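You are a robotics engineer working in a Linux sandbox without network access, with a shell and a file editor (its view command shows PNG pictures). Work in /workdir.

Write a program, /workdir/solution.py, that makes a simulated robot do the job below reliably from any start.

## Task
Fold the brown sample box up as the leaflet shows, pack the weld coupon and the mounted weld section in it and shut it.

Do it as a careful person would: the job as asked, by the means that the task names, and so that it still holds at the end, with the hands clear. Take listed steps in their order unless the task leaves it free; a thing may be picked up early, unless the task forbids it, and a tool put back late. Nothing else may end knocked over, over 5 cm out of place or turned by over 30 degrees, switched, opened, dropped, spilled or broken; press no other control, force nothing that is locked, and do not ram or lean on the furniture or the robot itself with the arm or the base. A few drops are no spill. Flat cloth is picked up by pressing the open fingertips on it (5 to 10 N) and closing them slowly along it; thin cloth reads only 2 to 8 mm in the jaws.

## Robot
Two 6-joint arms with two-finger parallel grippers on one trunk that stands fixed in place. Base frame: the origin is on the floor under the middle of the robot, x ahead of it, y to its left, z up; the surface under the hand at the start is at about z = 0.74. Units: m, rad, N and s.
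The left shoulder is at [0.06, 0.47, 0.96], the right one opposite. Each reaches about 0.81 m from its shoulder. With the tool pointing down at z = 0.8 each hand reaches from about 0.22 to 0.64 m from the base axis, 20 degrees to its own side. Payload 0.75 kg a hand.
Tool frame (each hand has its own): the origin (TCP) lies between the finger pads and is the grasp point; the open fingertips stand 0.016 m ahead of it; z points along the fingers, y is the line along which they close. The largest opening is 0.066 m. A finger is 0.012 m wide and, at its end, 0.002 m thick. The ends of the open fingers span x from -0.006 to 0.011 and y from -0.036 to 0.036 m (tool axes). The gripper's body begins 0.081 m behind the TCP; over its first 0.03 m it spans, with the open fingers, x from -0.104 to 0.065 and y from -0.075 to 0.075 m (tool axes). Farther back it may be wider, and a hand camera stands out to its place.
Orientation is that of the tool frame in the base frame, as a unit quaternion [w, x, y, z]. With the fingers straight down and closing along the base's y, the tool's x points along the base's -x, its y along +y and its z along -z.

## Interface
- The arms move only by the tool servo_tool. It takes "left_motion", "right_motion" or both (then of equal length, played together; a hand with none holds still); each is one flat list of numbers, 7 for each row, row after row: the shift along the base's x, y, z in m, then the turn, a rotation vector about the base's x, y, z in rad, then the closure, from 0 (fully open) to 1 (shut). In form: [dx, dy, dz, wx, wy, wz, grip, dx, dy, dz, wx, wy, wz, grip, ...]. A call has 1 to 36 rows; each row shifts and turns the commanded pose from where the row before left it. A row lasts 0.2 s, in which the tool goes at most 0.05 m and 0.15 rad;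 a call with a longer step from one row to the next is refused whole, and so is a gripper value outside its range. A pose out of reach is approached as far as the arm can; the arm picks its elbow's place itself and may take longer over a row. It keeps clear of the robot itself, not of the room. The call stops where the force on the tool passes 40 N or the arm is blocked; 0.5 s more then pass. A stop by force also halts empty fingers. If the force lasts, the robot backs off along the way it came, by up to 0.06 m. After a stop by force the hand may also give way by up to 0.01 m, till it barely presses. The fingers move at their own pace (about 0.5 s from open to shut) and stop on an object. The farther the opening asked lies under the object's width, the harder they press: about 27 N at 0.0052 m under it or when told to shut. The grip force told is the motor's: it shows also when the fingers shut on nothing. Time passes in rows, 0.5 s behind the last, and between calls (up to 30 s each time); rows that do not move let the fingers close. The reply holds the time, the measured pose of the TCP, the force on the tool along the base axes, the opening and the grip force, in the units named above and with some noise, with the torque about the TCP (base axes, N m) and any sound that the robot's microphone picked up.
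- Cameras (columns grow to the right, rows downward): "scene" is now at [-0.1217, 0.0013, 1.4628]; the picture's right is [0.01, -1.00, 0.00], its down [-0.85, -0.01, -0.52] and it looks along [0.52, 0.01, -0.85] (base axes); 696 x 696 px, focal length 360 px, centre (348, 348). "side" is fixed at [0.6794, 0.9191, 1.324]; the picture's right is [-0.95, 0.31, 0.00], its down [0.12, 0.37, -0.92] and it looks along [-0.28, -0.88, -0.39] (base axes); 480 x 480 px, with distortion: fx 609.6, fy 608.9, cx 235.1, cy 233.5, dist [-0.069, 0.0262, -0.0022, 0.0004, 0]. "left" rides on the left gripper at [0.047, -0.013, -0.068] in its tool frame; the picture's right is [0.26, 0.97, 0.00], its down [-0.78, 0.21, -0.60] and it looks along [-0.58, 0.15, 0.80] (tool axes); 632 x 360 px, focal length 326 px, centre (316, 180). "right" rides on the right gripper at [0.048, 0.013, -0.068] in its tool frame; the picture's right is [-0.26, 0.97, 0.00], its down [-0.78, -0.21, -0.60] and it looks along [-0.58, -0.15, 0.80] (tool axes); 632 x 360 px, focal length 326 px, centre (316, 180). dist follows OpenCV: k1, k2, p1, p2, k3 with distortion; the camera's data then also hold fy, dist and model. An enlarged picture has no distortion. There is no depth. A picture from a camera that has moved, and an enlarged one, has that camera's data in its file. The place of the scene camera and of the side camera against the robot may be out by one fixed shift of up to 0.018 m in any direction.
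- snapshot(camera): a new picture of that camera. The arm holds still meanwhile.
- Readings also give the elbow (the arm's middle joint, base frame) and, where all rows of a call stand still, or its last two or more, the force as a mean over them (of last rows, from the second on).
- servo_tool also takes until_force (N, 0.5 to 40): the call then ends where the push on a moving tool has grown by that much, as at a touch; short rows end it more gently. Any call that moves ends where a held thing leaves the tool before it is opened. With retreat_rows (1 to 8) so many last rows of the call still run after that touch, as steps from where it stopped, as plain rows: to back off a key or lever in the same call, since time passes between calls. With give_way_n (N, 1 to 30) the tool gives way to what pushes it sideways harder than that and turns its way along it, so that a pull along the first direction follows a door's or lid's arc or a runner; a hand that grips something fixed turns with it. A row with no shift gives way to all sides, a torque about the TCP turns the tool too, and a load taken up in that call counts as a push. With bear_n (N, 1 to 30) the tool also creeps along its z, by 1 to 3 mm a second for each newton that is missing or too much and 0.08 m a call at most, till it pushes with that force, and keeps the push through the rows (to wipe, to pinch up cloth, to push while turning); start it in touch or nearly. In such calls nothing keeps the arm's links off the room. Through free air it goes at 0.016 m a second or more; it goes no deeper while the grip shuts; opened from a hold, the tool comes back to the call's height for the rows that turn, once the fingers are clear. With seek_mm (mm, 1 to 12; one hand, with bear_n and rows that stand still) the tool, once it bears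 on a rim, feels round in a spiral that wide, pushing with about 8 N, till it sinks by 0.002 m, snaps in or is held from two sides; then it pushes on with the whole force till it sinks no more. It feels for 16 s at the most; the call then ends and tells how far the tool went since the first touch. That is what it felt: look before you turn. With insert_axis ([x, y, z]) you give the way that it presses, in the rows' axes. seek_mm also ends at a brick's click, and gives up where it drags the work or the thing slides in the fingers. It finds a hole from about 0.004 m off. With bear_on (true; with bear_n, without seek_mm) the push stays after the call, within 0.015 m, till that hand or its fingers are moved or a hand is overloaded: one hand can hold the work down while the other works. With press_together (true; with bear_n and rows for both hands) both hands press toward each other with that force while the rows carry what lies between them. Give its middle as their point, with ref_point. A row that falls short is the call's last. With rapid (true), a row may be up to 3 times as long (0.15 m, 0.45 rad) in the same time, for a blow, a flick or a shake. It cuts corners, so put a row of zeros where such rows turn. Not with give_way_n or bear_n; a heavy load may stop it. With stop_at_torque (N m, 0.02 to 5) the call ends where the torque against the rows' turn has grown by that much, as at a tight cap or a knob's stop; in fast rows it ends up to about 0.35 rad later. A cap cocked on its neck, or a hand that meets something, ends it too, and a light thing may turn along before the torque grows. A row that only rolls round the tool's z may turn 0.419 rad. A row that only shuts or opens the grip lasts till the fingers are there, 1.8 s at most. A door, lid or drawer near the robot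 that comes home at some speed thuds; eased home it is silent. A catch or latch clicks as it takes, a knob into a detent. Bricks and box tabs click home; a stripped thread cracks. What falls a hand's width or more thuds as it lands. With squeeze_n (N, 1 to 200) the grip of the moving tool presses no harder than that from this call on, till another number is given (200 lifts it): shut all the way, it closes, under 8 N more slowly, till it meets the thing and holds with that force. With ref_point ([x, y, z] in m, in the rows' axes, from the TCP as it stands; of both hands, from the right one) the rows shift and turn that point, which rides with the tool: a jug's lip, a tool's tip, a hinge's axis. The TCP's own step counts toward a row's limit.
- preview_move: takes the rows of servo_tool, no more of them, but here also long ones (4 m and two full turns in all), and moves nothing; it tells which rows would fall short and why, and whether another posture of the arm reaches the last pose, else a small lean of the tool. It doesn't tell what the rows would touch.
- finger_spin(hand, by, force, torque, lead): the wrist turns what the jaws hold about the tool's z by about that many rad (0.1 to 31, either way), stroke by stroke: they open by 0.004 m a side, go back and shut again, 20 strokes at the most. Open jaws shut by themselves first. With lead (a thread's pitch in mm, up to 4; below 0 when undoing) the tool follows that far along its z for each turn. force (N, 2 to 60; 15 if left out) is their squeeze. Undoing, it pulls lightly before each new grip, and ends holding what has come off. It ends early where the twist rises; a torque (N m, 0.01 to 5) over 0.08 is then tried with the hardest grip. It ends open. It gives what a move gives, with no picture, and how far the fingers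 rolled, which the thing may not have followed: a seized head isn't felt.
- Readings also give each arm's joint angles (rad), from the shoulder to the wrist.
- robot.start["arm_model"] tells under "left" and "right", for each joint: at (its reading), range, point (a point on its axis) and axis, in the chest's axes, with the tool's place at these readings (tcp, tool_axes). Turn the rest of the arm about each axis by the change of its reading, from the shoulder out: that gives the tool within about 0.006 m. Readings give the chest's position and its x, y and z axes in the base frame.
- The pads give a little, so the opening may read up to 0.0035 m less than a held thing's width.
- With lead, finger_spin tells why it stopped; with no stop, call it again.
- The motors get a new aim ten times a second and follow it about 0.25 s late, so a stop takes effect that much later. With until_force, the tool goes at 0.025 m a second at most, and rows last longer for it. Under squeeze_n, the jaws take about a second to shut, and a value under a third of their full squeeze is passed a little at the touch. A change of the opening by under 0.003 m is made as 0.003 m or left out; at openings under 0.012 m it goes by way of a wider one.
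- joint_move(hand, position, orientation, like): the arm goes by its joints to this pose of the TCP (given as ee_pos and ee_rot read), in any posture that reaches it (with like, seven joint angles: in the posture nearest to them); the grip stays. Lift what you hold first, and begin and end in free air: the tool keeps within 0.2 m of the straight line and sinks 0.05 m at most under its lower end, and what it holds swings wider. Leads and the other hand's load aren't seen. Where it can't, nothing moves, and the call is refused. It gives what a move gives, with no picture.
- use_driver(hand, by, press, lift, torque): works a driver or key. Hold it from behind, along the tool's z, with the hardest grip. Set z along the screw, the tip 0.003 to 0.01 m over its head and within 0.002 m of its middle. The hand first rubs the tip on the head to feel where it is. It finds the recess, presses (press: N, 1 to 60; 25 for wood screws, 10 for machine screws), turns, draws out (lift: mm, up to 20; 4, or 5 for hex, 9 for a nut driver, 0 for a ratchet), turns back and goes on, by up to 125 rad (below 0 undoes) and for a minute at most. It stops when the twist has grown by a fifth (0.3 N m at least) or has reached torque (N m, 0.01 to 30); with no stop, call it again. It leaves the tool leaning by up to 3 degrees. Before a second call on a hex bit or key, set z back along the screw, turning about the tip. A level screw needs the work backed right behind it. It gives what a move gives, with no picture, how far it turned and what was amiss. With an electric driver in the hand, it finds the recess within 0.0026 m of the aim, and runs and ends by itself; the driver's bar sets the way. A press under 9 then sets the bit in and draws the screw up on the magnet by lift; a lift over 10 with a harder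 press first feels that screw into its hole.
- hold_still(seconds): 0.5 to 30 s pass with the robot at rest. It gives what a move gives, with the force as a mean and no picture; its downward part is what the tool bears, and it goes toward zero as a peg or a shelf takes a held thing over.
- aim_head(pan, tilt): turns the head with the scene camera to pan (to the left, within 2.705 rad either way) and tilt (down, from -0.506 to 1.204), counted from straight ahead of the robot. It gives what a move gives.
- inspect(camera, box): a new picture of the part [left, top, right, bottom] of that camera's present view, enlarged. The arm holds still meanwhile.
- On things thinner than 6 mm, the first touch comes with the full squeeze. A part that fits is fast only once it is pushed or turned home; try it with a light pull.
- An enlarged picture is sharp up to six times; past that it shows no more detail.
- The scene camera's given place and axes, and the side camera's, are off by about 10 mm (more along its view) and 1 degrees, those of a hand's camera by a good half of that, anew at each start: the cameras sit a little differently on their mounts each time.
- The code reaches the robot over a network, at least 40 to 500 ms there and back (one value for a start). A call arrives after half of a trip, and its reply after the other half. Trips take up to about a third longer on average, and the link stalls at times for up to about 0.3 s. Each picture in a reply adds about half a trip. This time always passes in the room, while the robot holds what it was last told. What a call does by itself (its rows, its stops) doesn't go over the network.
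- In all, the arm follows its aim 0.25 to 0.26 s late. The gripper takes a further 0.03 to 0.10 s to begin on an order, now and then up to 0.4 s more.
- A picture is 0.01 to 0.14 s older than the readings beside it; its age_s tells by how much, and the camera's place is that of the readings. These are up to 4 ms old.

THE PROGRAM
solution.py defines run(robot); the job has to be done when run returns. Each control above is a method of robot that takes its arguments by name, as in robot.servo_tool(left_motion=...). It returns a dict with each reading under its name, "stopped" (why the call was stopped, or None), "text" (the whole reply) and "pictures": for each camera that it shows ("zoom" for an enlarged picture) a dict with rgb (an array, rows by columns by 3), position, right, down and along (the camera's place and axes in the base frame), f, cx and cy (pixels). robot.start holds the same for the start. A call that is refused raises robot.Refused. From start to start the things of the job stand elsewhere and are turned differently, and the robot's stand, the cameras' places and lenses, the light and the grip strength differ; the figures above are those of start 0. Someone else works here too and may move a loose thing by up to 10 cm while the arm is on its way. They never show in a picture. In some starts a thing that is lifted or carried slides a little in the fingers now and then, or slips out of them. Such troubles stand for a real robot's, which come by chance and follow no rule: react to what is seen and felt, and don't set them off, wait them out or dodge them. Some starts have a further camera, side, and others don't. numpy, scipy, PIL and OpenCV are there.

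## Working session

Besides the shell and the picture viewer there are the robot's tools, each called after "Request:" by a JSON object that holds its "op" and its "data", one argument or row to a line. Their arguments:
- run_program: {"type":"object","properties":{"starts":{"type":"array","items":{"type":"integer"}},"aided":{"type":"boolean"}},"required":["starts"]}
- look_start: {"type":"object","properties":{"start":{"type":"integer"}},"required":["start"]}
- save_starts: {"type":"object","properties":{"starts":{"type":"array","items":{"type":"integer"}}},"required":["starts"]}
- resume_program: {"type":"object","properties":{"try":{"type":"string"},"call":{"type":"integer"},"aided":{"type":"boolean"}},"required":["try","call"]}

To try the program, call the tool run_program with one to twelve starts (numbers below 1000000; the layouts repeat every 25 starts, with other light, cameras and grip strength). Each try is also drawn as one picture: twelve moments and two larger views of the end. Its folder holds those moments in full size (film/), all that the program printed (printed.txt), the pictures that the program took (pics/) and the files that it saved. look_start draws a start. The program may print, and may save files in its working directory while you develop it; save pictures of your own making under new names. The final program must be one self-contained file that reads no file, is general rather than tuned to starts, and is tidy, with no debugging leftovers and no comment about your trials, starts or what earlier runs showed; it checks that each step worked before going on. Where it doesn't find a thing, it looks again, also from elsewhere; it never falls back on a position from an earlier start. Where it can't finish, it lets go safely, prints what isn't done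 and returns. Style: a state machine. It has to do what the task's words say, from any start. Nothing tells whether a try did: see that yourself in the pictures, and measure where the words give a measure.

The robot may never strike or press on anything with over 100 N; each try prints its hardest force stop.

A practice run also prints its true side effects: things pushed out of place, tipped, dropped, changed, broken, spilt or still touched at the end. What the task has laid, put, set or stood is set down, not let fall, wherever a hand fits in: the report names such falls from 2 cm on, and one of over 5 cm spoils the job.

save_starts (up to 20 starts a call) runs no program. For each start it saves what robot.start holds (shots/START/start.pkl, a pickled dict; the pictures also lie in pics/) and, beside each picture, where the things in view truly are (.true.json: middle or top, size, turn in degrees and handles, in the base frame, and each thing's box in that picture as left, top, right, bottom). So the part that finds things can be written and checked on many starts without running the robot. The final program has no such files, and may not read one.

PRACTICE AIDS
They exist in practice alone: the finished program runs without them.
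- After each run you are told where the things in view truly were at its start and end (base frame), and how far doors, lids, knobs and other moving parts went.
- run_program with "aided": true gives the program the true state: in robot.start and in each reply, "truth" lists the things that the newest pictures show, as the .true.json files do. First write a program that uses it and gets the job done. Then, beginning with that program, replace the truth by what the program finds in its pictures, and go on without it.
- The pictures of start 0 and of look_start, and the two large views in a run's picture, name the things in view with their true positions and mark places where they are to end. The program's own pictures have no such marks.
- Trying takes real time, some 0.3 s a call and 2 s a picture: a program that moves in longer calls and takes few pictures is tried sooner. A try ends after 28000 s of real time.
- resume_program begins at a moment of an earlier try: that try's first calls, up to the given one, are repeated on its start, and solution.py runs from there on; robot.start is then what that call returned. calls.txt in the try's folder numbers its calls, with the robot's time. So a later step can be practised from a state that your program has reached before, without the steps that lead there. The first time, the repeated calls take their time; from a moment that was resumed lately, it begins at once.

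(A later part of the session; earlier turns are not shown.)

```bash
cd /workdir/dev; cat j_main.py; cat dbg.py
```

```text
# ---------------------------------------------------------------- the state machine

def folding(box, name, top, hold=8):
    if box.angles[name] >= 50:
        return Crimp(box, name, top, hold)
    return FoldOver(box, name, top, hold) if box.angles["lid"] >= 17 else RaiseLid(box)


def both(part, least, job, *arguments):
    return [(f"{side} {part}", least, job, (f"{side} {part}", *arguments)) for side in ("right", "left")]


# The leaflet's folds. Those of a stage may come in any order: the crease, the least angle that will do, the job and its arguments.
STAGES = (both("side", 74, folding, 146),
          both("front ear", 72, FoldEar, 160),
          [("front wall", 28, folding, ("front wall", 88, 3))],
          [("inner wall", 76, RollFront, ())],
          both("back ear", 72, FoldEar, 160),
          [*both("wing", 87, folding, 157), ("flap", 48, folding, ("flap", 120, 4))],
          [("back wall", 13, CreaseBack, ())])
HEAD_AIMS = ((0.0, 0.95), (-0.25, 0.85), (0.25, 1.05))
EASY, HARD, TRIES = 2.0, 4.5, 6


class Stuck(Exception):
    """The job cannot be finished."""


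class Packer:
    """Each state is a method that returns the next one."""

    def __init__(self, robot):
        self.hands = Hands(robot)
        self.eyes, self.tries = Eyes(self.hands), Counter()
        self.fixtures, self.box, self.place, self.items, self.packed = Room(), Box(), None, {}, set()
        self.job, self.plan, self.goal, self.calibrated = None, None, None, False

    def run(self):
        state = self.survey
        while state:
            try:
                state = state()
            except (Trouble, self.hands.robot.Refused) as trouble:
                print(f"{state.__name__}: {trouble}")
                state = self.recover
            except Stuck as reason:
                print(f"cannot go on: {reason}")
                state = self.give_up

    def count(self, what, most=TRIES):
        self.tries[what] += 1
        if self.tries[what] > most:
            raise Stuck(f"'{what}' has been tried {most} times")

    @property
    def loose(self):
        return [item for item in self.items.values() if item.base == TABLE]

    @property
    def room(self):
        return Room(self.fixtures.edges, self.fixtures.things[1:] + [item.solid for item in self.loose])

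    def open_jobs(self):
        """The jobs that may come next."""
        if self.box.shut and len(self.packed) == len(SIZES):
            return []
        for stage in STAGES[4 * self.box.rolled:]:
            jobs = [job(self.box, *arguments) for name, least, job, arguments in stage
                    if self.box.angles[name] < least or name == "inner wall"]
            if jobs:
                return jobs
        for name in SIZES:
            if name not in self.packed:
                if name not in self.items:
                    raise Trouble(f"the {name} is not to be seen")
                return [packing(self.loaded(set(SIZES) - {name}), self.items[name])]
        return [Shut(self.box)]

    def loaded(self, names):
        inside = [item for name, item in self.items.items() if name in names and item.base > TABLE]
        return Box(self.box.angles, [self.place.local(item.solid.points) for item in inside])

    def search(self, jobs, room, limit):
        """The best place to which the box can be slid for one of these jobs: its cost, the way there and the job."""
        routes, best = Routes(room, self.box, self.place), (np.inf, None, None)
        for bound in np.unique(np.minimum(limit, (2.4, 3.4, 5, WORST))):
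            for job in jobs:
                cost, goal = job.best_place(room, routes.places(), min(bound, best[0]))
                if goal:
                    best = (cost, routes.way_to(goal), job)
            if best[1]:
                break
        return best

    def survey(self):
        self.count("find the blank")
        self.hands.home()
        self.eyes.aim(*HEAD_AIMS[(self.tries["find the blank"] - 1) % len(HEAD_AIMS)])
        self.place, self.fixtures = self.eyes.survey()
        return self.calibrate

    def calibrate(self):
        self.place = self.eyes.calibrate(self.fixtures)
        self.fixtures, self.calibrated = self.eyes.map_room(self.place), True
        return self.look

    def look(self):
        job, self.job = self.job, None
        self.box, self.place = self.eyes.find_box(self.box, job.outcome if job else self.box, job.way if job else [self.place])
        self.items = self.eyes.find_items(self.box, self.place, self.fixtures, self.items)
        self.packed -= {item.name for item in self.loose}
        self.box = self.loaded(SIZES)
        return self.move if self.goal and self.place.apart(self.goal) > 0.03 else self.choose

    def choose(self):
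        jobs, room, self.goal = self.open_jobs(), self.room, None
        if not jobs:
            return self.finish
        self.job, self.plan = min(((job, job.plan(room, self.place)) for job in jobs), key=lambda pair: pair[1].cost)
        here = self.plan.cost - 0.5 * self.tries["new place"]
        if here > EASY and self.tries["new place"] < 5:
            cost, way, _ = self.search(jobs, room, min(here, WORST))
            if min(cost, here) > HARD and self.loose:
                _, freed, job = self.search(jobs, self.fixtures, min(cost, here, WORST + 1) - 1)
                if freed and self.plan_parking(freed, job):
                    return self.work
            if way:
                self.tries["new place"] += 1
                self.job, self.goal, self.tries["slide"] = None, way[-1], 0
                return self.move
        if not self.plan.hand:
            raise Stuck(f"the hands cannot reach the box for '{self.job.name}'")
        self.count(self.job.name)
        self.tries["new place"] = 0
        return self.work

    def plan_parking(self, way, job):
        """Plans to set aside the item that is most in the way of this move and this job."""
        swept = thinned(np.vstack([way[-1].world(job.sweep), *(place.world(self.box.cloud()) for place in way)]) * [1, 1, 0], 0.02)

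        def distance(point):
            return np.linalg.norm(swept[:, :2] - point[:2], axis=1).min()

        for item in sorted(self.loose, key=lambda item: distance(item.place.p)):
            room, spots = self.room.without(item.solid), []
            for x, y in product(np.arange(0.3, 0.7, 0.04), np.arange(-0.48, 0.5, 0.04)):
                at = np.array([[x, y, TABLE + 0.01]])
                if room.inside(at) > 0.055 and room.gap(at) > 0.075 and distance(at[0]) > max(0.08, distance(item.place.p) + 0.03):
                    spots.append((np.linalg.norm(at[0, :2] - item.place.p[:2]) + 8 * max(0, 0.22 - distance(at[0])), x, y))
            targets = [(self.place.of(Place(x, y, item.place.yaw + rad(swing))), cost + abs(swing) / 200)
                       for cost, x, y in sorted(spots)[:30] for swing in (0, 45, -45)]
            if targets and self.tries["park " + item.name] < 4:
                parking = Transfer(self.box, item, targets, TABLE)
                plan = parking.plan(self.room, self.place)
                if plan.hand:
                    self.tries["park " + item.name] += 1
                    self.job, self.plan = parking, plan
                    return True
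        return False

    def move(self):
        self.tries["slide"] += 1
        job, self.plan = sliding(self.box, self.room, Routes(self.room, self.box, self.place).way_to(self.goal))
        if not self.plan.hand or self.tries["slide"] > TRIES:
            return self.choose
        self.job = job
        return self.work

    def work(self):
        hands, job, plan = self.hands, self.job, self.plan
        job.way = job.way or [self.place]
        hands.work_at(self.place, self.box, job.room(self.room))
        hands.hover(plan.strokes)
        if self.eyes.sees_change(self.box, self.place, self.loose):
            self.count("follow things that were moved")
            self.job = None
        else:
            try:
                job.perform(hands, plan.hand, plan.worker, plan.holder)
                self.note_done(job, plan)
            except Trouble as trouble:
                print(f"{job.name}: {trouble}")
                job.give_up(hands, plan)
            hands.work_at(job.way[-1], job.outcome, job.room(self.room))
        hands.leave(*plan.strokes)
        return self.look

    def note_done(self, job, plan):
        if isinstance(job, Transfer):
            self.items[job.name] = plan.target
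            self.packed |= {job.name}

    def recover(self):
        self.count("recover", 12)
        self.hands.free()
        return self.look if self.calibrated else self.survey

    def finish(self):
        self.hands.wait(10)
        self.box, self.place = self.eyes.find_box(self.box, self.box, [self.place])
        if not self.box.shut:
            return self.choose
        print("done: the box is folded, packed and shut")

    def give_up(self):
        with suppress(Trouble, self.hands.robot.Refused):
            self.hands.free()
        folds = [name for stage in STAGES[4 * self.box.rolled:] for name, least, *_ in stage if self.box.angles[name] < least]
        print("not done:", ", ".join([f"fold the {name}" for name in folds] + [f"pack the {name}" for name in SIZES if name not in self.packed]
                                     + ["shut the box"]))


def run(robot):
    Packer(robot).run()


import builtins, pickle, time
_LOG=open('out.txt','w')
def print(*a): builtins.print(*a,file=_LOG,flush=True)
np.set_printoptions(precision=3,suppress=True,linewidth=200)
TN={'lid flap':'flap','right lid wing':'right wing','left lid wing':'left wing'}
SHORT={'right side':'Rs','left side':'Ls','right front ear':'Rfe','left front ear':'Lfe','right back ear':'Rbe','left back ear':'Lbe','front wall':'fw','wall top':'wt','inner wall':'iw','back wall':'bw','lid':'lid','right wing':'Rw','left wing':'Lw','flap':'fl'}
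class Spy:
    """wraps robot: logs calls, keeps the latest truth"""
    def __init__(s,robot):
        s.r=robot; s.start=robot.start; s.Refused=robot.Refused; s.T={}; s.n=0; s.shown={}; s.tag=''; s.quiet=False; s.ref=None; s._sc=None; s.note('start',{},robot.start)
    def note(s,name,k,r):
        for t in r.get('truth',[]): s.T[t['name']]=t
        s.time=r.get('time_s',getattr(s,'time',0) if 'time' in vars(s) else 0)
        d={a:b for a,b in r.items() if a!='pictures'}; d['call']=name; d['tag']=s.tag
        d['pics']={c:{a:b for a,b in p.items() if a!='rgb'} for c,p in r.get('pictures',{}).items()}
        with open('log.pkl','ab') as f: pickle.dump(d,f)
        s.last=r
    def __getattr__(s,name):
        def call(**k):
            r=getattr(s.r,name)(**k); s.n+=1; s.note(name,k,r); return r
        return call
    def angles(s): return {TN.get(n[17:],n[17:]):t['now'] for n,t in s.T.items() if 'now' in t}
    def place(s):
        b=s.T['brown sample box']; P=Place(*b['centre'][:2],rad(b['yaw'])); A=[[0,0,0]]; B=[b['centre']]
        for k in ('right side','left side','front wall','back wall'):
            t=s.T.get('brown sample box '+k)
            if t and np.linalg.norm((P.world(PANELS[k].hinge)-t['pivot'])[:2])<0.0025: A.append(PANELS[k].hinge); B.append(t['pivot'])
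        f=least_squares(lambda x:np.r_[(Place(*x).world(np.array(A))-B)[:,:2].ravel(),0.05*(x[2]-P.yaw)],[*P.p[:2],P.yaw]).x
        return Place(*f)
    def news(s,key='look'):
        b=s.T.get('brown sample box')
        if not b: return ''
        d={SHORT[k]:v for k,v in s.angles().items()}; d['box']=(*np.round(np.array(b['centre'][:2])*1000).astype(int).tolist(),b['yaw'],b['tilt'])
        old=s.shown.setdefault(key,{}); out={k:v for k,v in d.items() if (v!=old.get(k) if k=='box' else abs(v-old.get(k,0))>0.9)}
        old.update(out); return ' '.join(f'{k}={v}' for k,v in out.items()).replace(', ',',')
def _ints(v): return '['+' '.join(str(int(round(x))) for x in v)+']'
_update=Body.update
def _logged(self,reply,hands=()):
    _update(self,reply,hands); s=self.robot
    if not isinstance(s,Spy): return
    extra=[l for l in reply['text'].split('\n') if not l.startswith(('left_','right_','left joints','right joints','chest','head','time_s','stops so far'))]
    import inspect
    fr=[f.function for f in inspect.stack(0)[2:5] if f.function not in ('move','run','<module>')]
    print(s.n,'/'.join(fr[:1]),' | '.join(f"{h[0]}{_ints((A.tip-UP*TABLE)*1000)} e{_ints(A.error*1000)} F{_ints(A.force@A.work.R)}"+(f' w{A.width*1000:.0f}' if 0.002<A.width<0.064 else '') for h in hands for A in [self.arms[h]]),s.news('step'),' '.join(extra)[:160])
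Body.update=_logged
def desc(hand,k,place):
    z=k.R[:,2]; return f"{hand[0]} dir{deg(np.arctan2(z[1],z[0])):.0f} tilt{deg(np.arccos(-z[2])):.0f} q{_ints(deg(inverse(hand,place.world(k.tcps[0]),place.R@k.R)))}"
def pl(P): return f"({P.p[0]*1000:.0f},{P.p[1]*1000:.0f},{deg(P.yaw)%360:.0f})"
import os
if os.environ.get('FAKE'): Hands.meet_edge=lambda s,*a: None
def keep(what,**k):
    with open('state.pkl','ab') as f: pickle.dump(dict(what=what,**k),f)
def tup(P): return (*P.p[:2],P.yaw)
_work=Packer.work
def work(s):
    j,p,r=s.job,s.plan,s.hands.robot
    print(f"  do {r.n} t={r.time:.0f} cpu={time.process_time():.0f} {type(j).__name__} {j.name} {p.cost:.1f}",pl(s.place),'->'+pl(j.way[-1]) if j.way else '',*[desc(h,k,s.place)+' |' for h,k in p.strokes.items()])
    return _work(s)
Packer.work=work
_cal=Packer.calibrate
def calibrate(s):
    n=_cal(s); r=s.hands.robot
    if r.T: s.eyes.gauge=s.place.then(r.place().of(Place()))
    print('  calibrated',r.n,pl(s.place),pl(r.place()) if r.T else '',np.array(s.fixtures.edges).round(2).tolist(),[t.corners[[0,4],:2].round(2).tolist() for t in s.fixtures.things[1:]])
    keep('cal',n=r.n,fault=s.eyes.fault,faults={h:a.faults for h,a in s.hands.arms.items()},place=tup(s.place),gauge=tup(s.eyes.gauge) if r.T else None,edges=s.fixtures.edges,things=[t.corners for t in s.fixtures.things[1:]],colours=vars(s.eyes.colours))
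    return n
Packer.calibrate=calibrate
def run(robot):
    Packer(Spy(robot)).run()
```

```bash
cd /workdir/dev; cat c_plan.py b_arm.py
```

```text
# ---------------------------------------------------------------- choosing how to hold the hands

HOVER, WORST = 0.10, 8.0
HOME = {hand: inverse(hand, np.array([0.27, s * 0.42, 1.03]), frame(-UP, np.array([s * 0.2, 1.0, 0.0])))
        for hand, s in (("left", 1), ("right", -1))}


def tool_directions(tilts, step=15):
    return np.array([[np.sin(t) * np.cos(a), np.sin(t) * np.sin(a), -np.cos(t)]
                     for t in rad(tilts) for a in rad(np.arange(0, 360 if t else 1, step))])


AROUND = np.array([[np.cos(e) * np.cos(a), np.cos(e) * np.sin(a), np.sin(e)]
                   for e in rad(np.arange(-48, 49, 12)) for a in rad(np.arange(0, 360, 12))])


def any_roll(directions, step=30):
    return np.array([frame(z, np.array([0.0, 1.0, 0.0])) @ turn(2, a)
                     for z in directions for a in rad(np.arange(0, 360, step))])


def overhang(R, side, grip):
    """How far the lowest corner of a fingertip lies under its inner edge."""
    corners = np.vstack([FINGER[s].corners - TIP for s in ((side,) if side else (-1, 1))])
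    return -(corners @ R[2]).min()


def crowding(gap, wanted):
    return np.where(gap < 0, np.inf, 4 * np.maximum(0, 1 - gap / wanted) ** 2)


def forearm(hand, q):
    return np.linspace(*forward(hand, q)[3][2:4], 6)


class Room:
    """The table's edges, each an outward normal and an offset, and the things that stand around."""

    def __init__(self, edges=((0, 0, -1),), things=()):
        self.edges, self.things = np.array(edges, float), [PLATFORM, *things]

    def inside(self, points):
        """How far these points lie within the table's edges."""
        return -(points[..., :2] @ self.edges[:, :2].T + self.edges[:, 2]).max(-1)

    def without(self, *things):
        return Room(self.edges, [thing for thing in self.things[1:] if thing not in things])

    def gap(self, points):
        return min(thing.distance(points).min() for thing in self.things)


class Stroke:
    """One way for a hand to do a piece of work: a path for one fingertip or for the middle between both (side 0).

    The orientation and the grip are given once, or for each step of the path.
    """

    def __init__(self, R, side, grip, path, cost=0.0, **details):
        self.turns, self.grips = np.reshape(R, (-1, 3, 3)), np.atleast_1d(grip)
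        self.R, self.side, self.grip, self.path, self.cost = self.turns[0], side, self.grips[0], np.array(path), cost
        self.point = fingertip(side, self.grip)
        self.tcps = self.path - (self.turns @ np.array([fingertip(side, g) for g in self.grips])[..., None])[..., 0]
        self.__dict__.update(details)


class Choices:
    """The strokes that one hand may choose from. For each step of their paths, `boxes` has the box as it will then be."""

    def __init__(self, strokes, boxes, touched, brushing=False):
        self.strokes = list(strokes)
        self.paths = np.array([k.path for k in self.strokes])
        steps = np.r_[np.arange(len(boxes)), 0, -1]
        self.tcps = np.array([k.tcps[steps] for k in self.strokes])
        self.tcps[:, -2:] += UP * HOVER
        self.R, self.grips = np.array([k.turns for k in self.strokes]), self.strokes[0].grips
        if self.R.shape[1] > 1 or len(self.grips) > 1:
            self.R, self.grips = self.R[:, steps % self.R.shape[1]], self.grips[steps % len(self.grips)]
        self.wrists = self.tcps - self.R[..., 2] * HAND_LENGTH
        self.wrist_terms = np.ascontiguousarray(np.dstack([self.wrists, np.sum(self.wrists ** 2, -1)]).swapaxes(0, 1))
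        self.corners = (np.array([hand_corners(g) for g in self.grips]) @ np.swapaxes(self.R, -1, -2)).astype(np.float32)
        low = (self.corners[:, :, :len(PALM_CORNERS), 2].min(2) + self.tcps[..., 2]).min(1) - TABLE
        self.cost = np.array([k.cost for k in self.strokes]) + crowding(low - 0.004, 0.02)
        self.clouds = [(box.cloud(), box.cloud([n for n in PANELS if n not in touched])) for box in boxes]
        if brushing:
            self.clouds[1:] = [(rest, rest) for _, rest in self.clouds[1:]]
        self.checked = np.zeros(len(self.strokes), bool)

    def extent(self, directions, steps, which=slice(None)):
        """How far the hand reaches in each direction during these steps."""
        directions = directions.T.astype(np.float32)
        corners = np.ascontiguousarray(np.moveaxis(self.corners[which], 2, 0))
        reach = (corners.reshape(-1, 3) @ directions).reshape(*corners.shape[:3], directions.shape[1]).max(0)
        return (reach + self.tcps[which].astype(np.float32) @ directions)[:, steps].max(1)

    def check_box(self, i):
        """Adds the cost of coming near the box, on the way down, at work and on the way up, and returns it."""
        k, palm, finger = self.strokes[i], np.inf, np.inf
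        for j, up in [(j, 0) for j in range(len(k.path))] + [(j, up) for j in (0, -1) for up in (0.3, 0.7)]:
            R, grip = k.turns[j % len(k.turns)], k.grips[j % len(k.grips)]
            whole, rest = ((cloud - k.tcps[j] - UP * HOVER * up) @ R for cloud in self.clouds[j])
            whole, rest = (cloud[(abs(cloud - [-0.02, 0, -0.07]) < [0.11, 0.1, 0.1]).all(1)] for cloud in (whole, rest))
            palm = min(palm, palm_gap(whole))
            finger = min(finger, *(finger_gap(side, grip, rest if k.side in (0, side) else whole) for side in (-1, 1)))
        extra = crowding(palm - 0.003, 0.02) + crowding(finger - 0.002, 0.008)
        self.cost[i] += extra
        self.checked[i] = True
        return extra

    def costs(self, hand, places, room, limit=WORST):
        """The cost of each stroke with the box at each of these places in turn, and the joint angles along those under the limit."""
        near = np.flatnonzero(self.cost < limit)
        for place in places:
            shoulder = place.local(SHOULDER[hand])
            stretch = (self.wrist_terms @ np.r_[-2 * shoulder, 1]).max(0) + shoulder @ shoulder
            near = near[stretch[near] < (UPPER_ARM + FOREARM) ** 2]
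        cost = np.full(len(self.cost), np.inf)
        if not len(near):
            return cost, {}
        q = inverse(hand, np.stack([place.world(self.tcps[near]) for place in places], 1),
                    np.array([place.R for place in places])[:, None] @ self.R[near, None])
        strains = strain(q).max(1)
        cost[near] = self.cost[near] + np.maximum(strains[:, :-2].max(1), 0.3 * strains[:, -2:].max(1))
        q, near = q[cost[near] < limit], near[cost[near] < limit]
        chain = q[:, :, np.r_[-2, np.arange(q.shape[2] - 2), -1]]
        jump = np.maximum(*(abs(np.diff(chain, axis=axis)).max((1, 2, 3), initial=0) for axis in (1, 2)))
        gap, paths = np.where(jump > 1.3, -1.0, 1.0), self.paths[near]
        for place in places if len(near) else ():
            gap = np.minimum(gap, np.where(paths[..., 2] < TABLE + 0.012, room.inside(place.world(paths)) - 0.01, 1).min(1))
            for thing in room.things:
                directions, extent = thing.facing
                offset, directions = place.p @ directions.T - extent, directions @ place.R
                rough = np.minimum((self.tcps[near] @ directions.T).min(1) - 0.1, (self.wrists[near] @ directions.T).min(1) - 0.11)
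                close = np.flatnonzero(((rough + offset).max(1) < 0.031) & (gap > 0))
                gap[close] = np.minimum(gap[close], (offset - self.extent(-directions, slice(None), near[close])).max(1))
        cost[near] += crowding(gap - 0.006, 0.025)
        return cost, dict(zip(near, q))


class Plan:
    def __init__(self, cost=np.inf, hand=None, worker=None, holder=None):
        self.cost, self.hand, self.worker, self.holder = cost, hand, worker, holder
        self.strokes = {hand: worker, other(hand): holder} if holder else {hand: worker}


class Job:
    """A piece of work for a working hand and a holding hand, planned in the box's frame.

    The outcome is the box as it should be afterwards.
    Each of the phases names the steps of the worker's and of the holder's path that take place at the same time.
    """

    def __init__(self, outcome, workers, holders=None, phases=((slice(None), slice(None)),)):
        self.outcome, self.workers, self.holders, self.way = outcome, workers, holders, []
        gaps = np.full((len(workers.strokes), 1), np.inf)
        for steps, held in phases if holders else ():
            reach = holders.extent(-AROUND, held)
            gaps = np.minimum(gaps, [-(reach + row).min(1) for row in workers.extent(AROUND, steps)])
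        self.together = crowding(gaps - 0.008, 0.025).astype(np.float32)
        self.sweep = thinned(np.vstack([whole for choices in (workers, holders) if choices for whole, _ in choices.clouds]), 0.012)

    def room(self, room):
        """The room, with only those things in it that the hands have to keep off."""
        return room

    def standing(self, room, place):
        """The cost of the box itself standing here."""
        return crowding(room.gap(place.world(self.sweep)) - 0.002, 0.012) + crowding(room.inside(place.p) - 0.03, 0.05)

    def plan(self, room, *places, limit=WORST):
        """The best pair of strokes; the cost is infinite where there is none under the limit."""
        best, standing = Plan(), max(self.standing(room, place) for place in places)
        for hand in HANDS if standing < limit else ():
            work, joints = self.workers.costs(hand, places, room, limit - standing)
            work += standing
            if work.min() >= limit:
                continue
            hold, held = np.zeros(1), np.broadcast_to(HOME[other(hand)], (1, 1, 3, 6))
            if self.holders:
                hold, held = self.holders.costs(other(hand), places, room, limit - work.min())
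            rows, columns = np.flatnonzero(work < limit - hold.min()), np.flatnonzero(hold < limit - work.min())
            total = self.together[np.ix_(rows, columns)] + work[rows, None] + hold[columns]
            while total.size and total.min() < limit:
                row, column = np.unravel_index(total.argmin(), total.shape)
                i, j = rows[row], columns[column]
                if not self.workers.checked[i]:
                    total[row] += self.workers.check_box(i)
                elif self.holders and not self.holders.checked[j]:
                    total[:, column] += self.holders.check_box(j)
                elif arms_clear({hand: joints[i], other(hand): held[j]}, room):
                    limit = total[row, column]
                    best = Plan(limit, hand, self.workers.strokes[i], self.holders and self.holders.strokes[j])
                else:
                    total[row, column] = np.inf
        return best

    def give_up(self, hands, plan):
        """Lets go of the box in the middle of the work."""
        hands.move({hand: [dict(grip=stroke.grip, rows=3)] for hand, stroke in plan.strokes.items()})
        hands.let_go(*plan.strokes)

    def best_place(self, room, choices, limit=WORST):
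        """Of these places, in the order of their own costs, the one where the job goes best even if the box ends up a little off."""
        best = (limit, None)
        for place, extra in choices:
            if extra >= best[0]:
                break
            cost = self.plan(room, place, limit=best[0] - extra).cost
            for shift in ((0.01, 0, 0.04), (-0.01, 0, -0.04), (0, 0.012, -0.04), (0, -0.012, 0.04)):
                if cost + extra < best[0]:
                    off = Place(*(np.r_[place.p[:2], place.yaw] + shift))
                    cost = max(cost, self.plan(room, off, limit=best[0] - extra).cost)
            if cost + extra < best[0]:
                best = (cost + extra, place)
        return best


def arms_clear(joints, room):
    """Whether the forearms keep off each other and off the things around."""
    left, right = (np.vstack([forearm(hand, q) for q in joints[hand][[0, -1], [0, -3]]]) for hand in HANDS)
    return np.linalg.norm(left[:, None] - right, axis=-1).min() > 0.11 and room.gap(np.vstack([left, right])) > 0.05


class Routes:
    """The places to which the box can be slid from where it stands, and the shortest clear way to each."""

    STEP, BOUNDS = np.array([0.02, 0.03]), np.array([(0.27, -0.36), (0.62, 0.28)])

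    def __init__(self, room, box, place):
        first, last = np.sort(np.vstack([(self.BOUNDS - place.p[:2]) / self.STEP, [0, 0]]).astype(int), axis=0)[[0, -1]]
        cells = np.stack(np.meshgrid(*map(np.arange, first, last + 1), indexing="ij"), -1)
        xy, yaws, cloud = place.p[:2] + cells * self.STEP, place.yaw + rad(np.arange(0, 360, 10)), thinned(box.cloud(), 0.018)
        gaps = np.stack([self.gap(room, cloud, xy, yaw) for yaw in yaws], -1)
        nodes = np.arange(gaps.size).reshape(gaps.shape)
        self.poses = np.c_[np.repeat(xy.reshape(-1, 2), len(yaws), 0), np.tile(yaws, gaps.size // len(yaws))]
        self.start, self.chequered = nodes[(*-first, 0)], np.indices(gaps.shape).sum(0).ravel() % 2 == 0
        toll = np.where(gaps > min(0.003, gaps.flat[self.start] - 0.002), 1 + 3 * np.maximum(0, 1 - gaps / 0.025) ** 2, np.inf).ravel()
        links = []
        for move in filter(any, product((-1, 0, 1), repeat=3)):
            within = ((cells + move[:2] >= first) & (cells + move[:2] <= last)).all(-1)
            a, b = nodes[within].ravel(), np.roll(nodes, np.negative(move), (0, 1, 2))[within].ravel()
            links.append(np.c_[a, b, toll[b] * np.linalg.norm(np.r_[self.STEP, 0.026] * move)])
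        a, b, length = np.vstack([link[np.isfinite(link[:, 2])] for link in links]).T
        graph = coo_matrix((length, (a.astype(int), b.astype(int))), (gaps.size,) * 2)
        self.lengths, self.before = dijkstra(graph, indices=self.start, return_predecessors=True)

    @staticmethod
    def gap(room, cloud, xy, yaw):
        """How far the box keeps from things, and its weight from the table's edges, at each of these places."""
        R = turn(2, yaw)
        gap = np.minimum(*(room.inside(xy + R[:2, 1] * y) for y in (0, 0.09))) - 0.03
        for thing in room.things:
            apart = np.float32(xy @ thing.planes[:, :2].T)[..., None] + np.float32(thing.planes @ np.c_[cloud @ R.T, np.ones(len(cloud))].T)
            gap = np.minimum(gap, apart.max(-2).min(-1))
        return gap

    def places(self):
        """The places that can be reached, the nearest first, each with the cost of getting there."""
        order = np.argsort(self.lengths)[1:np.isfinite(self.lengths).sum()]
        order = order[self.chequered[order]]
        return ((Place(*self.poses[node]), 0.6 + 3 * self.lengths[node]) for node in order)

    def way_to(self, goal):
        apart = np.linalg.norm(self.poses[:, :2] - goal.p[:2], axis=1) + 0.15 * abs(wrap(self.poses[:, 2] - goal.yaw))
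        nodes = [np.where(np.isfinite(self.lengths), apart, np.inf).argmin()]
        while nodes[-1] != self.start:
            nodes.append(self.before[nodes[-1]])
        way = [Place(*self.poses[node]) for node in nodes[::-1]]
        return way[:max(1, len(way) - 1)] + [goal] if apart[nodes[0]] < 0.035 else way


# ---------------------------------------------------------------- driving the soft arms

STIFFNESS = np.array([65.0, 250.0, 200.0, 60.0, 100.0, 8.0])
SAG = np.array([0.0, 2.07, 1.8, 10.5, 3.5, 0.0]) * 1e-3
STICTION = np.array([1.5, 4.7, 6.3, 2.5, 2.4, 1.9]) * 1e-3
LOAD_STICTION = np.array([0.0, 0.96, 0.0, 0.0, 0.0, 0.0]) * 1e-3


def weight_torque(hand, q):
    _, R, axes, places = forward(hand, q)
    elbow, wrist = places[2], places[3]
    links = ((0.3 * SHOULDER[hand] + 0.7 * elbow, 0.9, 2), ((elbow + wrist) / 2, 1.2, 3), (wrist + R[:, 2] * 0.09, 0.9, 6))
    return sum(np.sum(axes * np.cross(centre - places, -UP * 9.81 * mass), 1) * (np.arange(6) < joints)
               for centre, mass, joints in links)


def joint_steps(corners):
    return np.vstack([np.linspace(a, b, int(np.abs((b - a) / [0.06, 0.07, 0.1, 0.13, 0.13, 0.13]).max()) + 2)[1:]
                      for a, b in zip(corners, corners[1:])])


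def truly(hand, faults, p, R):
    """Where the tool is when it reads this pose. The faults are those of the joints, the shoulder's place and lean, and the tool's."""
    q = inverse(hand, p, R)
    (p0, R0), (p1, R1) = forward(hand, q)[:2], forward(hand, q + faults[:6])[:2]
    lean, R = rot([*faults[9:11], 0]), R1 @ R0.T @ R
    return SHOULDER[hand] + faults[6:9] + lean @ (p + p1 - p0 + R @ faults[11:14] - SHOULDER[hand]), lean @ R @ rot(faults[14:])


def as_read(hand, faults, p, R):
    read = p, R
    for _ in range(3):
        there, turned = truly(hand, faults, *read)
        read = read[0] + p - there, R @ turned.T @ read[1]
    return read


class Trouble(Exception):
    """A move that cannot be made, or did not go as it should."""


class Arm:
    """One arm. Goals are for a point on the tool, in the work's frame; the command leads them by what friction and load take."""

    def __init__(self, hand, reply):
        self.hand, self.point, self.work, self.faults = hand, TIP, Place(), np.zeros(17)
        self.read(reply)
        self.grip = float(np.clip(1 - self.width / OPENING, 0, 1))
        self.restart()

    def read(self, reply):
        w, x, y, z = reply[self.hand + "_ee_rot"]
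        self.reading = np.array(reply[self.hand + "_ee_pos"]), Rotation.from_quat([x, y, z, w]).as_matrix()
        self.p, self.R = truly(self.hand, self.faults, *self.reading)
        self.q = inverse(self.hand, *self.reading)
        self.force, self.width = np.array(reply[self.hand + "_force"]), reply[self.hand + "_gripper_width"]

    def calibrate(self, faults):
        self.goal = truly(self.hand, faults, *as_read(self.hand, self.faults, *self.goal))
        self.faults = faults
        self.p, self.R = truly(self.hand, faults, *self.reading)

    def restart(self):
        """Reckons anew what the arm is commanded to, from where it rests and what it bears."""
        self.goal, self.push, self.lag, self.bias = (self.p, self.R), np.zeros(3), np.zeros(6), np.zeros(6)
        self.command = self.command_for(self.q, -UP * max(0, self.force[2] - 3))

    def command_for(self, q, push):
        p, R = as_read(self.hand, self.faults, *self.goal)
        weight = weight_torque(self.hand, q)
        lead = ((STICTION + LOAD_STICTION * abs(weight)) * self.lag - SAG * weight
                + jacobian(self.hand, q, p + R @ self.point)[:3].T @ push / STIFFNESS)
        lead = self.bias + jacobian(self.hand, q, p) @ lead
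        return p + lead[:3], rot(lead[3:]) @ R

    @property
    def tip(self):
        return self.work.local(self.p + self.R @ self.point)

    @property
    def aim(self):
        return self.work.local(self.goal[0] + self.goal[1] @ self.point)

    @property
    def error(self):
        return self.tip - self.aim

    def register(self):
        """In free air, takes what is left of the error as a mistake about the pose that the robot was commanded to."""
        self.command = (self.command[0] + self.p - self.goal[0], self.command[1] @ self.goal[1].T @ self.R)
        self.goal = (self.p, self.R)

    def anchor(self, mask=np.eye(3)):
        """Takes the place where the tool has been stopped as its goal."""
        self.goal = (self.goal[0] + self.work.R @ mask @ self.error, self.goal[1])

    def correct(self, gain=0.9, mask=np.eye(3)):
        twist = rotvec(self.goal[1] @ self.R.T) * gain
        self.bias = self.bias + np.r_[-gain * self.work.R @ mask @ self.error - np.cross(twist, self.R @ self.point), twist]

    def joint_way(self, goals, grip):
        """Waypoints that carry the arm through these joint angles, along straight lines in joint space."""
        poses = [forward(self.hand, q)[:2] for q in joint_steps([inverse(self.hand, *self.goal), *goals])]
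        return [dict(to=self.work.local(p + R @ self.point), R=self.work.R.T @ R, grip=grip, step=0.05)
                for p, R in poses]

    def rows(self, way):
        """Rows for a list of waypoints (to, R, grip, push, and step or rows to pace them), each with its waypoint's number and the state after it."""
        rows = []
        q = inverse(self.hand, *self.goal)
        for number, w in enumerate(way):
            R, push, grip = self.goal[1], self.push, self.grip
            start = self.goal[0] + R @ self.point
            shift = self.work.R @ (w["to"] - self.aim) if "to" in w else np.zeros(3)
            swing = rotvec(self.work.R @ w["R"] @ R.T) if "R" in w else np.zeros(3)
            n = int(max(w.get("rows", 1), np.ceil(np.linalg.norm(shift) / w.get("step", 0.04) - 1e-6),
                        np.ceil(np.linalg.norm(swing) / 0.13 - 1e-6)))
            for k in np.arange(1, n + 1) / n:
                tip, Rk = start + shift * k, rot(swing * k) @ R
                self.goal = (tip - Rk @ self.point, Rk)
                self.push = push + (w.get("push", push) - push) * k
                self.grip = grip + (w.get("grip", grip) - grip) * k
                before, q = q, inverse(self.hand, *self.goal)
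                self.lag = np.clip(self.lag + (q - before) / 0.003, -1, 1)
                if "heading" in w:
                    motion = np.linalg.pinv(jacobian(self.hand, q, tip), 0.01) @ np.r_[self.work.R @ w["heading"], 0, 0, 0]
                    self.lag = np.clip(motion * 2, -1, 1)
                command = self.command_for(q, self.work.R @ self.push)
                d, r = command[0] - self.command[0], rotvec(command[1] @ self.command[1].T)
                parts = int(max(1, np.ceil(np.linalg.norm(d) / 0.0495), np.ceil(np.linalg.norm(r) / 0.149)))
                self.command = command
                rows += [([*d / parts, *r / parts, np.clip(self.grip, 0, 1)], number, (self.goal, self.push, self.grip))] * parts
        return rows


class Body:
    """Both arms, and the calls that move them."""

    def __init__(self, robot):
        self.robot = robot
        self.arms = {hand: Arm(hand, robot.start) for hand in HANDS}
        self.sounds = ""

    def move(self, ways, holding=False, retries=4, **options):
        """Plays the hands' waypoints together. Card that merely brushes both fingers and then leaves them does not end the move."""
        rows = {hand: self.arms[hand].rows(way) for hand, way in ways.items()}
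        count = max(map(len, rows.values())) + 1
        for r in rows.values():
            r += [([0.0] * 6 + r[-1][0][6:], *r[-1][1:])] * (count - len(r))
        for first in range(0, count, 36):
            reply = self.robot.servo_tool(**{hand + "_motion": [float(x) for row in r[first:first + 36] for x in row[0]]
                                             for hand, r in rows.items()}, **options)
            self.update(reply, ways)
            if not reply["stopped"]:
                continue
            row, rest = re.search(r"row (\d+).*the held thing left", reply["stopped"]), {}
            for hand, arm in self.arms.items():
                last, bias = dict(to=arm.aim, R=arm.work.R.T @ arm.goal[1], grip=arm.grip, push=arm.push), arm.bias
                arm.restart()
                if row and retries and not holding:
                    arm.bias, rest[hand] = bias, [last]
                    if hand in ways:
                        _, number, (arm.goal, arm.push, arm.grip) = rows[hand][min(first + int(row[1]), count) - 1]
                        rest[hand] = ways[hand][number:] + [last]
            if not rest:
                raise Trouble(reply["stopped"])
            return self.move(rest, holding, retries - 1, **options)

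    def update(self, reply, hands=()):
        for arm in self.arms.values():
            arm.read(reply)
        self.sounds += reply["text"]

    def settle(self, *hands, within=0.001, tries=3):
        for _ in range(tries):
            astray = [hand for hand in hands if np.linalg.norm(self.arms[hand].error) > within]
            if not astray:
                return
            for hand in astray:
                self.arms[hand].correct()
            self.move({hand: [{}] for hand in astray})

    def wait(self, seconds):
        self.update(self.robot.hold_still(seconds=seconds))
```

```bash
cd /workdir/dev; sed -n 1,330p d_ops.py
```

```text
# ---------------------------------------------------------------- the moves that the jobs are made of

VERTICAL = np.diag([0.0, 0.0, 1.0])
CREASE = 1.4


class Hands(Body):
    def __init__(self, robot):
        super().__init__(robot)
        self.room, self.obstacle = Room(), np.zeros((1, 3))

    def work_at(self, place, box, room):
        for arm in self.arms.values():
            arm.work = place
        self.room, self.obstacle = room, np.vstack([place.world(box.cloud()), *(thing.points for thing in room.things)])

    def clearance(self, hand, steps, grip):
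        gap, points = np.inf, hand_points(grip)
        for q in steps:
            p, R = forward(hand, q)[:2]
            gap = min(gap, self.room.gap(points @ R.T + p), self.room.gap(forearm(hand, q)) - 0.04,
                      hand_gap(grip, (self.obstacle - p) @ R), (points @ R[2]).min() + p[2] - TABLE)
        return gap

    def travel(self, goals):
        """Takes the arms to these joint angles and grips, arching the shoulder as far as is needed to pass over things."""
        ways = {}
        for hand, (goal, grip) in goals.items():
            arm = self.arms[hand]
            start = inverse(hand, *arm.goal)
            routes = []
            for arch in (0, 0.15, 0.3, 0.45):
                up = np.array([0, -arch, 0, 0, 0, 0])
                route = [start + (goal - start) * share + up for share in (0.1, 0.9) if arch] + [goal]
                routes.append((min(0.04, self.clearance(hand, joint_steps([start, *route])[1:-1:2], grip)) - 0.01 * arch, route))
                if routes[-1][0] > 0.03:
                    break
            ways[hand] = arm.joint_way(max(routes, key=lambda r: r[0])[1], grip)
        self.move(ways)

    def ferry(self, hand, stroke):
        """Carries a held item to above where this stroke begins, as low over the table and the box as may be."""
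        arm = self.arms[hand]
        way = [dict(to=arm.aim, R=arm.work.R.T @ arm.goal[1]),
               *arm.joint_way([inverse(hand, arm.work.world(stroke.tcps[0] + UP * 0.04), arm.work.R @ stroke.R)], arm.grip)]
        obstacle, heights = arm.work.local(self.obstacle), []
        for w in way:
            near = np.linalg.norm(obstacle[:, :2] - w["to"][:2], axis=1) < 0.06
            w["to"][2] = obstacle[near, 2].max(initial=TABLE + 0.006) + 0.02
            while w["to"][2] < TABLE + 0.2 and hand_gap(0.4, (obstacle - w["to"]) @ w["R"] + arm.point) < 0.008:
                w["to"][2] += 0.01
            heights.append(w["to"][2])
        for k, w in enumerate(way):
            w["to"][2], w["step"] = max(heights[max(0, k - 1):k + 2]), 0.025
        self.move({hand: way}, holding=True)

    def home(self, *hands):
        hands = hands or HANDS
        self.travel({hand: (HOME[hand], self.arms[hand].grip) for hand in hands})
        astray = [hand for hand in hands if np.linalg.norm(self.arms[hand].error) > 0.004]
        if astray:
            self.move({hand: self.arms[hand].joint_way([HOME[hand] - 0.06, HOME[hand]], self.arms[hand].grip) + [{}]
                       for hand in astray})
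            for hand in astray:
                self.arms[hand].register()

    def hover(self, strokes):
        goals = {}
        for hand, k in strokes.items():
            arm = self.arms[hand]
            arm.point = k.point
            goals[hand] = inverse(hand, arm.work.world(k.tcps[0] + UP * HOVER), arm.work.R @ k.R), k.grip
        self.travel(goals)

    def let_go(self, *hands, by=UP * 0.02):
        for hand in hands:
            self.arms[hand].anchor()
            self.arms[hand].bias = np.zeros(6)
        self.move({hand: [dict(push=np.zeros(3), rows=2, heading=unit(by)), dict(to=self.arms[hand].aim + by, step=0.01)]
                   for hand in hands})

    def leave(self, *hands):
        aims = {hand: self.arms[hand].aim for hand in hands}
        self.move({hand: [dict(to=aim + UP * max(0, TABLE + HOVER + 0.02 - aim[2]))] for hand, aim in aims.items()})
        self.home(*hands)

    def free(self):
        """Opens both hands, wherever they are, and takes them home."""
        for arm in self.arms.values():
            arm.restart()
        self.move({hand: [dict(grip=min(arm.grip, 0.5), rows=3)] for hand, arm in self.arms.items()})
        self.leave(*HANDS)

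    def touch(self, spots):
        """Lowers the fingertips till they rest on what lies at these places."""
        self.move({hand: [dict(to=at + UP * 0.03), dict(to=at + UP * 0.008, step=0.011)] for hand, at in spots.items()})
        self.settle(*spots, within=0.0015, tries=1)
        sinking = dict(spots)
        for depth in np.arange(-0.002, 0.018, 0.003):
            before = {hand: self.arms[hand].tip[2] for hand in sinking}
            self.move({hand: [dict(to=at - UP * depth, step=0.004, heading=-UP)] for hand, at in sinking.items()})
            sinking = {hand: at for hand, at in sinking.items()
                       if depth < 0 or self.arms[hand].error[2] < 0.002 or before[hand] - self.arms[hand].tip[2] > 0.001}
            if not sinking:
                break
        for hand in spots:
            self.arms[hand].anchor(VERTICAL)

    def press(self, hand, at, force):
        self.touch({hand: at})
        self.move({hand: [dict(push=-min(force, 18) * UP, rows=3, heading=-UP)]})
        if force > 18:
            self.move({hand: [dict(push=-np.clip(force + 19 - self.arms[hand].force[2], 12, force) * UP, rows=2)]})

    def pinch(self, hand, at):
        self.move({hand: [dict(to=at, step=0.03)]})
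        self.settle(hand, within=0.002, tries=1)
        self.move({hand: [dict(grip=1.0, rows=3)]})

    def meet_edge(self, hand, way, force):
        """Slides a fingertip lightly along the table till it pushes on an edge with this force."""
        arm, hold = self.arms[hand], self.arms[other(hand)].push
        start = arm.tip
        self.move({hand: [dict(push=-UP, heading=UP, rows=2)]})
        for share in (0.15, 0.3, 0.5, 0.75, 1, 1, 1, 1):
            gone = (arm.tip - start) @ way
            self.move({hand: [dict(to=start + way * (gone + 0.0015), heading=way, rows=2, push=force * share * way - UP)],
                       other(hand): [dict(push=hold - 0.5 * force * share * way, rows=2)]})
            if (arm.tip - start) @ way > 0.02:
                break
            if share == 1 and (arm.tip - start) @ way - gone < 0.0007:
                return
        raise Trouble("the fingertip found no edge")

    def sweep(self, hand, waypoint, angles, hold, back):
        """Carries a fingertip round a crease, holds it there so that the crease sets, and goes back."""
        arm = self.arms[hand]
        for a, b in zip(angles, angles[1:]):
            self.move({hand: [waypoint(x, 1) for x in ((a + b) / 2, b)]})
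            arm.correct(0.7)
        self.settle(hand)
        self.wait(hold)
        arm.bias = arm.bias * 0.5
        self.move({hand: [waypoint(x, 0.8 - k / 5) for k, x in enumerate(np.linspace(angles[-1], back, 6)[1:])]})


# ---------------------------------------------------------------- the jobs

PRESSING = any_roll(tool_directions((0, 15, 30, 42), 30))


def pressing(routes, boxes, touched=("floor", "lid", "back wall"), orientations=PRESSING):
    """Choices that bring the shut fingertips along one of these routes, each a list of places and a cost."""
    return Choices((Stroke(R, 0, 1.0, path + lift, cost + 1.5 * (1 + R[2, 2]))
                    for R in orientations for lift in [UP * overhang(R, 0, 1.0)] for path, cost in routes), boxes, touched)


def lifting_orientations(out):
    """Orientations in which one finger's inner face looks at an edge, leaning back from it a little."""
    for lean in (12, 20, 30):
        c, s = np.cos(rad(lean)), np.sin(rad(lean))
        face, down = UP * s - out * c, -UP * c - out * s
        for skew in (0, 14, -14, 28, -28):
            for side in (-1, 1):
                yield frame(rot(face * rad(skew)) @ down, -side * face), side, ((lean - 14) / 18) ** 2 + (skew / 28) ** 2


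def ramp_orientations(axis, inward, least):
    """Orientations in which one open finger's inner face is a ramp under an edge that runs along this axis."""
    for z in tool_directions((22, 28, 35, 42, 50)):
        face = unit(np.cross(z, axis))
        face = face * np.sign(face[2])
        lean = deg(np.arcsin(face[2]))
        if z @ inward > 0 and least <= lean <= 62:
            for side in (-1, 1):
                yield frame(z, -side * face), side, lean, max(0, (least + 20 - lean) / 16) ** 2 + 0.8 * (z @ axis) ** 2


class Slide(Job):
    """Moves the box over the table, along a way that is known to be clear."""

    name, STEPS = "move the box", 40

    def standing(self, room, place):
        return 0

    def leg(self, room, way):
        """The plan for as much of the way as can be done in one go."""
        for count in range(min(len(way), self.STEPS + 1), 1, -1):
            self.way = way[:count]
            plan = self.plan(room, *(way[k] for k in np.unique(np.linspace(0, count - 1, 4).astype(int))),
                             limit=4.5 if count > 4 else WORST)
            if plan.hand:
                return plan
        return Plan()


class Drag(Slide):
    """Slides the box under the fingertips of both hands. These slip round on the card, so they turn farther than the box is to."""

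    FORCE, SLIP, STEPS = 5.0, 1.3, 6

    def __init__(self, box):
        spots = {"floor": [(0, -40), (0, 40)], "inner wall": [(0, -158)], "front wall": [(0, -106)], "back wall": [(0, 106)],
                 "lid": [(0, 200)], "right side": [(115, 0)], "left side": [(-115, 0)]}
        lying = [name for name in spots if box.frame(name)[0][2, 2] > 0.998]
        choices = pressing([(np.array([spot(*xy)]), 0) for name in lying for xy in spots[name]], [box], (*lying, "wall top"),
                           any_roll(tool_directions((0, 20, 38), 45), 45))
        super().__init__(box, choices, choices)
        self.together += crowding(np.linalg.norm(choices.paths - choices.paths[:, 0], axis=-1) - 0.12, 0.2)

    def perform(self, hands, hand, worker, holder):
        strokes, start = {hand: worker, other(hand): holder}, self.way[0]
        hands.touch({h: k.path[0] for h, k in strokes.items()})
        hands.move({h: [dict(rows=5)] for h in HANDS}, bear_n=self.FORCE)
        steps = [start.of(place) for place in self.way]
        pivot = np.mean([k.path[0] for k in strokes.values()], 0)
        ways = {h: [] for h in HANDS}
        for h in HANDS:
            tips = [step.world(pivot) + turn(2, self.SLIP * wrap(step.yaw)) @ (hands.arms[h].aim - pivot) for step in steps]
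            ways[h] = [dict(to=to, R=step.R @ strokes[h].R, rows=4, push=4 * (to - last) / (np.linalg.norm(to - last) + 0.003))
                       for step, to, last in zip(steps[1:], tips[1:], tips)] + [dict(rows=3)]
        hands.move(ways, bear_n=self.FORCE)
        for arm in hands.arms.values():
            arm.restart()
        hands.let_go(*HANDS, by=UP * 0.03)


class Carry(Slide):
    """Pinches a standing wall and slides the box by it."""

    GRIP = 0.4

    def __init__(self, box, walls):
        strokes = []
        for name in walls:
            normal = box.frame(name)[0][:, 2]
            for along in (-0.04, 0, 0.04):
                at = box.point(name, PANELS[name].at(0.028, along, 0.0034 * (name == "front wall")))
                for skew in (0, 15, -15, 30, -30):
                    z = rot(normal * rad(skew)) @ -(box.frame(name)[0] @ PANELS[name].out)
                    strokes += [Stroke(frame(z, side * normal), 0, self.GRIP, [at], (skew / 30) ** 2) for side in (-1, 1)]
        super().__init__(box, Choices(strokes, [box], (*walls, "wall top", "inner wall")))

    def perform(self, hands, hand, worker, holder):
        hands.pinch(hand, worker.path[0])
        steps = [self.way[0].of(place) for place in self.way]
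        hands.move({hand: [dict(to=step.world(worker.path[0]) + UP * 0.002, R=step.R @ worker.R, step=0.02) for step in steps]}, holding=True)
        hands.settle(hand, within=0.003, tries=1)
        hands.move({hand: [dict(grip=self.GRIP, rows=2)]})


def sliding(box, room, way):
    """The job that takes the box farthest along this way, and its plan."""
    walls = [name for name in ("left side", "right side") if 60 < box.angles[name] < 112] + ["front wall"] * box.rolled
    if walls:
        job = Carry(box, walls)
        plan = job.leg(room, way)
        if plan.hand:
            return job, plan
    job = Drag(box)
    return job, job.leg(room, way)


class RaiseLid(Job):
    """Lifts the flap's edge by friction, so that the lid's crease sets a little folded and the box can rock on it."""

    name, TOP, FORCE = "lid", 58, 8.0

    def __init__(self, box):
        flap = PANELS["flap"]
        self.out, self.radius = flap.out, flap.length + PANELS["lid"].length
        self.angles = np.linspace(max(0, box.angles["lid"]), self.TOP, 15)
        boxes = [box.folded({"lid": a}) for a in self.angles[::7]]
        edges = {along: np.array([b.point("flap", flap.at(flap.length, along)) for b in boxes]) for along in (-0.04, 0, 0.04)}
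        workers = (Stroke(R, side, 0.0, edge + UP * (overhang(R, side, 0) - CARD / 2), cost + (along / 0.08) ** 2)
                   for R, side, cost in lifting_orientations(self.out) for along, edge in edges.items())
        routes = [(np.array([spot(x, 103)]), abs(x) / 80) for x in (-45, 0, 45)]
        super().__init__(box.folded({"lid": 20}), Choices(workers, boxes, ("flap",)), pressing(routes, boxes[-1:]))

    def perform(self, hands, hand, worker, holder):
        arm, out = hands.arms[hand], self.out
        hands.press(other(hand), holder.path[0], 20)
        spokes = np.outer(np.cos(rad(self.angles)), out) + np.outer(np.sin(rad(self.angles)), UP)
        height, start = spokes[0][2] * self.radius, worker.path[0] + out * 0.008
        if height < 0.012:
            hands.touch({hand: start - UP * height})
        else:
            hands.move({hand: [dict(to=start - UP * 0.01, step=0.02)]})
        hands.meet_edge(hand, -spokes[0], self.FORCE)
        hinge = arm.tip - spokes[0] * self.radius
        hands.move({hand: [dict(to=hinge + r * self.radius, push=-self.FORCE * r) for r in spokes[1:]]})
        hands.wait(3)
        hands.move({hand: [dict(push=np.zeros(3), rows=3, heading=out)], other(hand): [dict(push=-20 * UP, rows=3)]})
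        hands.let_go(hand, by=out * 0.05 + UP * 0.02)
        hands.let_go(other(hand))


class FoldOver(Job):
    """Rocks the box on its raised lid to get a finger under a flat panel, then folds that panel up and over."""

    def __init__(self, box, name, top, hold=8):
        self.name, self.top, self.hold = name, top, hold
        panel = self.panel = PANELS[name]
        self.on_lid, lid = panel.parent == "lid", box.angles["lid"] + box.angles["back wall"]
        whole_front = name == "front wall"
        length = 0.0997 if whole_front else panel.length
        self.radius, self.down = length - 0.013, box.rocked(lid) if self.on_lid else box
        tilt = deg(np.arcsin(0.026 / abs(panel.at(length, panel.rim)[1] - PANELS["lid"].hinge[1])))
        rocked = box.rocked(np.clip(lid - tilt if self.on_lid else tilt + FLEX, 0, lid))
        angles = np.linspace(0, top, 5)[1:]
        boxes = [rocked, rocked] + [self.down.folded({name: a}) for a in angles]
        workers = []
        for along in panel.rim + np.array([0, -0.18, 0.18]) * panel.width:
            under = np.array([self.down.point(panel.parent, panel.at(d, along, -CARD / 2)) for d in (length + 0.012, self.radius)])
            arc = [self.place(a, along) for a in angles]
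            for R, side, lean, cost in ramp_orientations(panel.axis, -panel.out, 18 if whole_front else 28):
                workers.append(Stroke(R, side, 0.0, [*(under + UP * overhang(R, side, 0)), *arc],
                                      cost + ((along - panel.rim) / 0.06) ** 2, lean=lean, along=along))
        touched = (name, "inner wall", *(n for n, p in PANELS.items() if p.parent == name))
        routes = []
        for a in (0.015, -0.03):
            for b in (-0.035, 0, 0.035):
                at = PANELS[panel.parent].corners.mean(0) + UP * CARD / 2 + panel.out * a + panel.axis * b
                first = at if self.on_lid else flat(0, 205)
                routes.append((np.array([box.point("lid", first), rocked.point("lid", first), self.down.point(panel.parent, at)]),
                               ((a - 0.015) / 0.07) ** 2 + (b / 0.07) ** 2))
        super().__init__(box.creased(name, top), Choices(workers, boxes, touched), pressing(routes, [box, rocked, boxes[-1]]),
```

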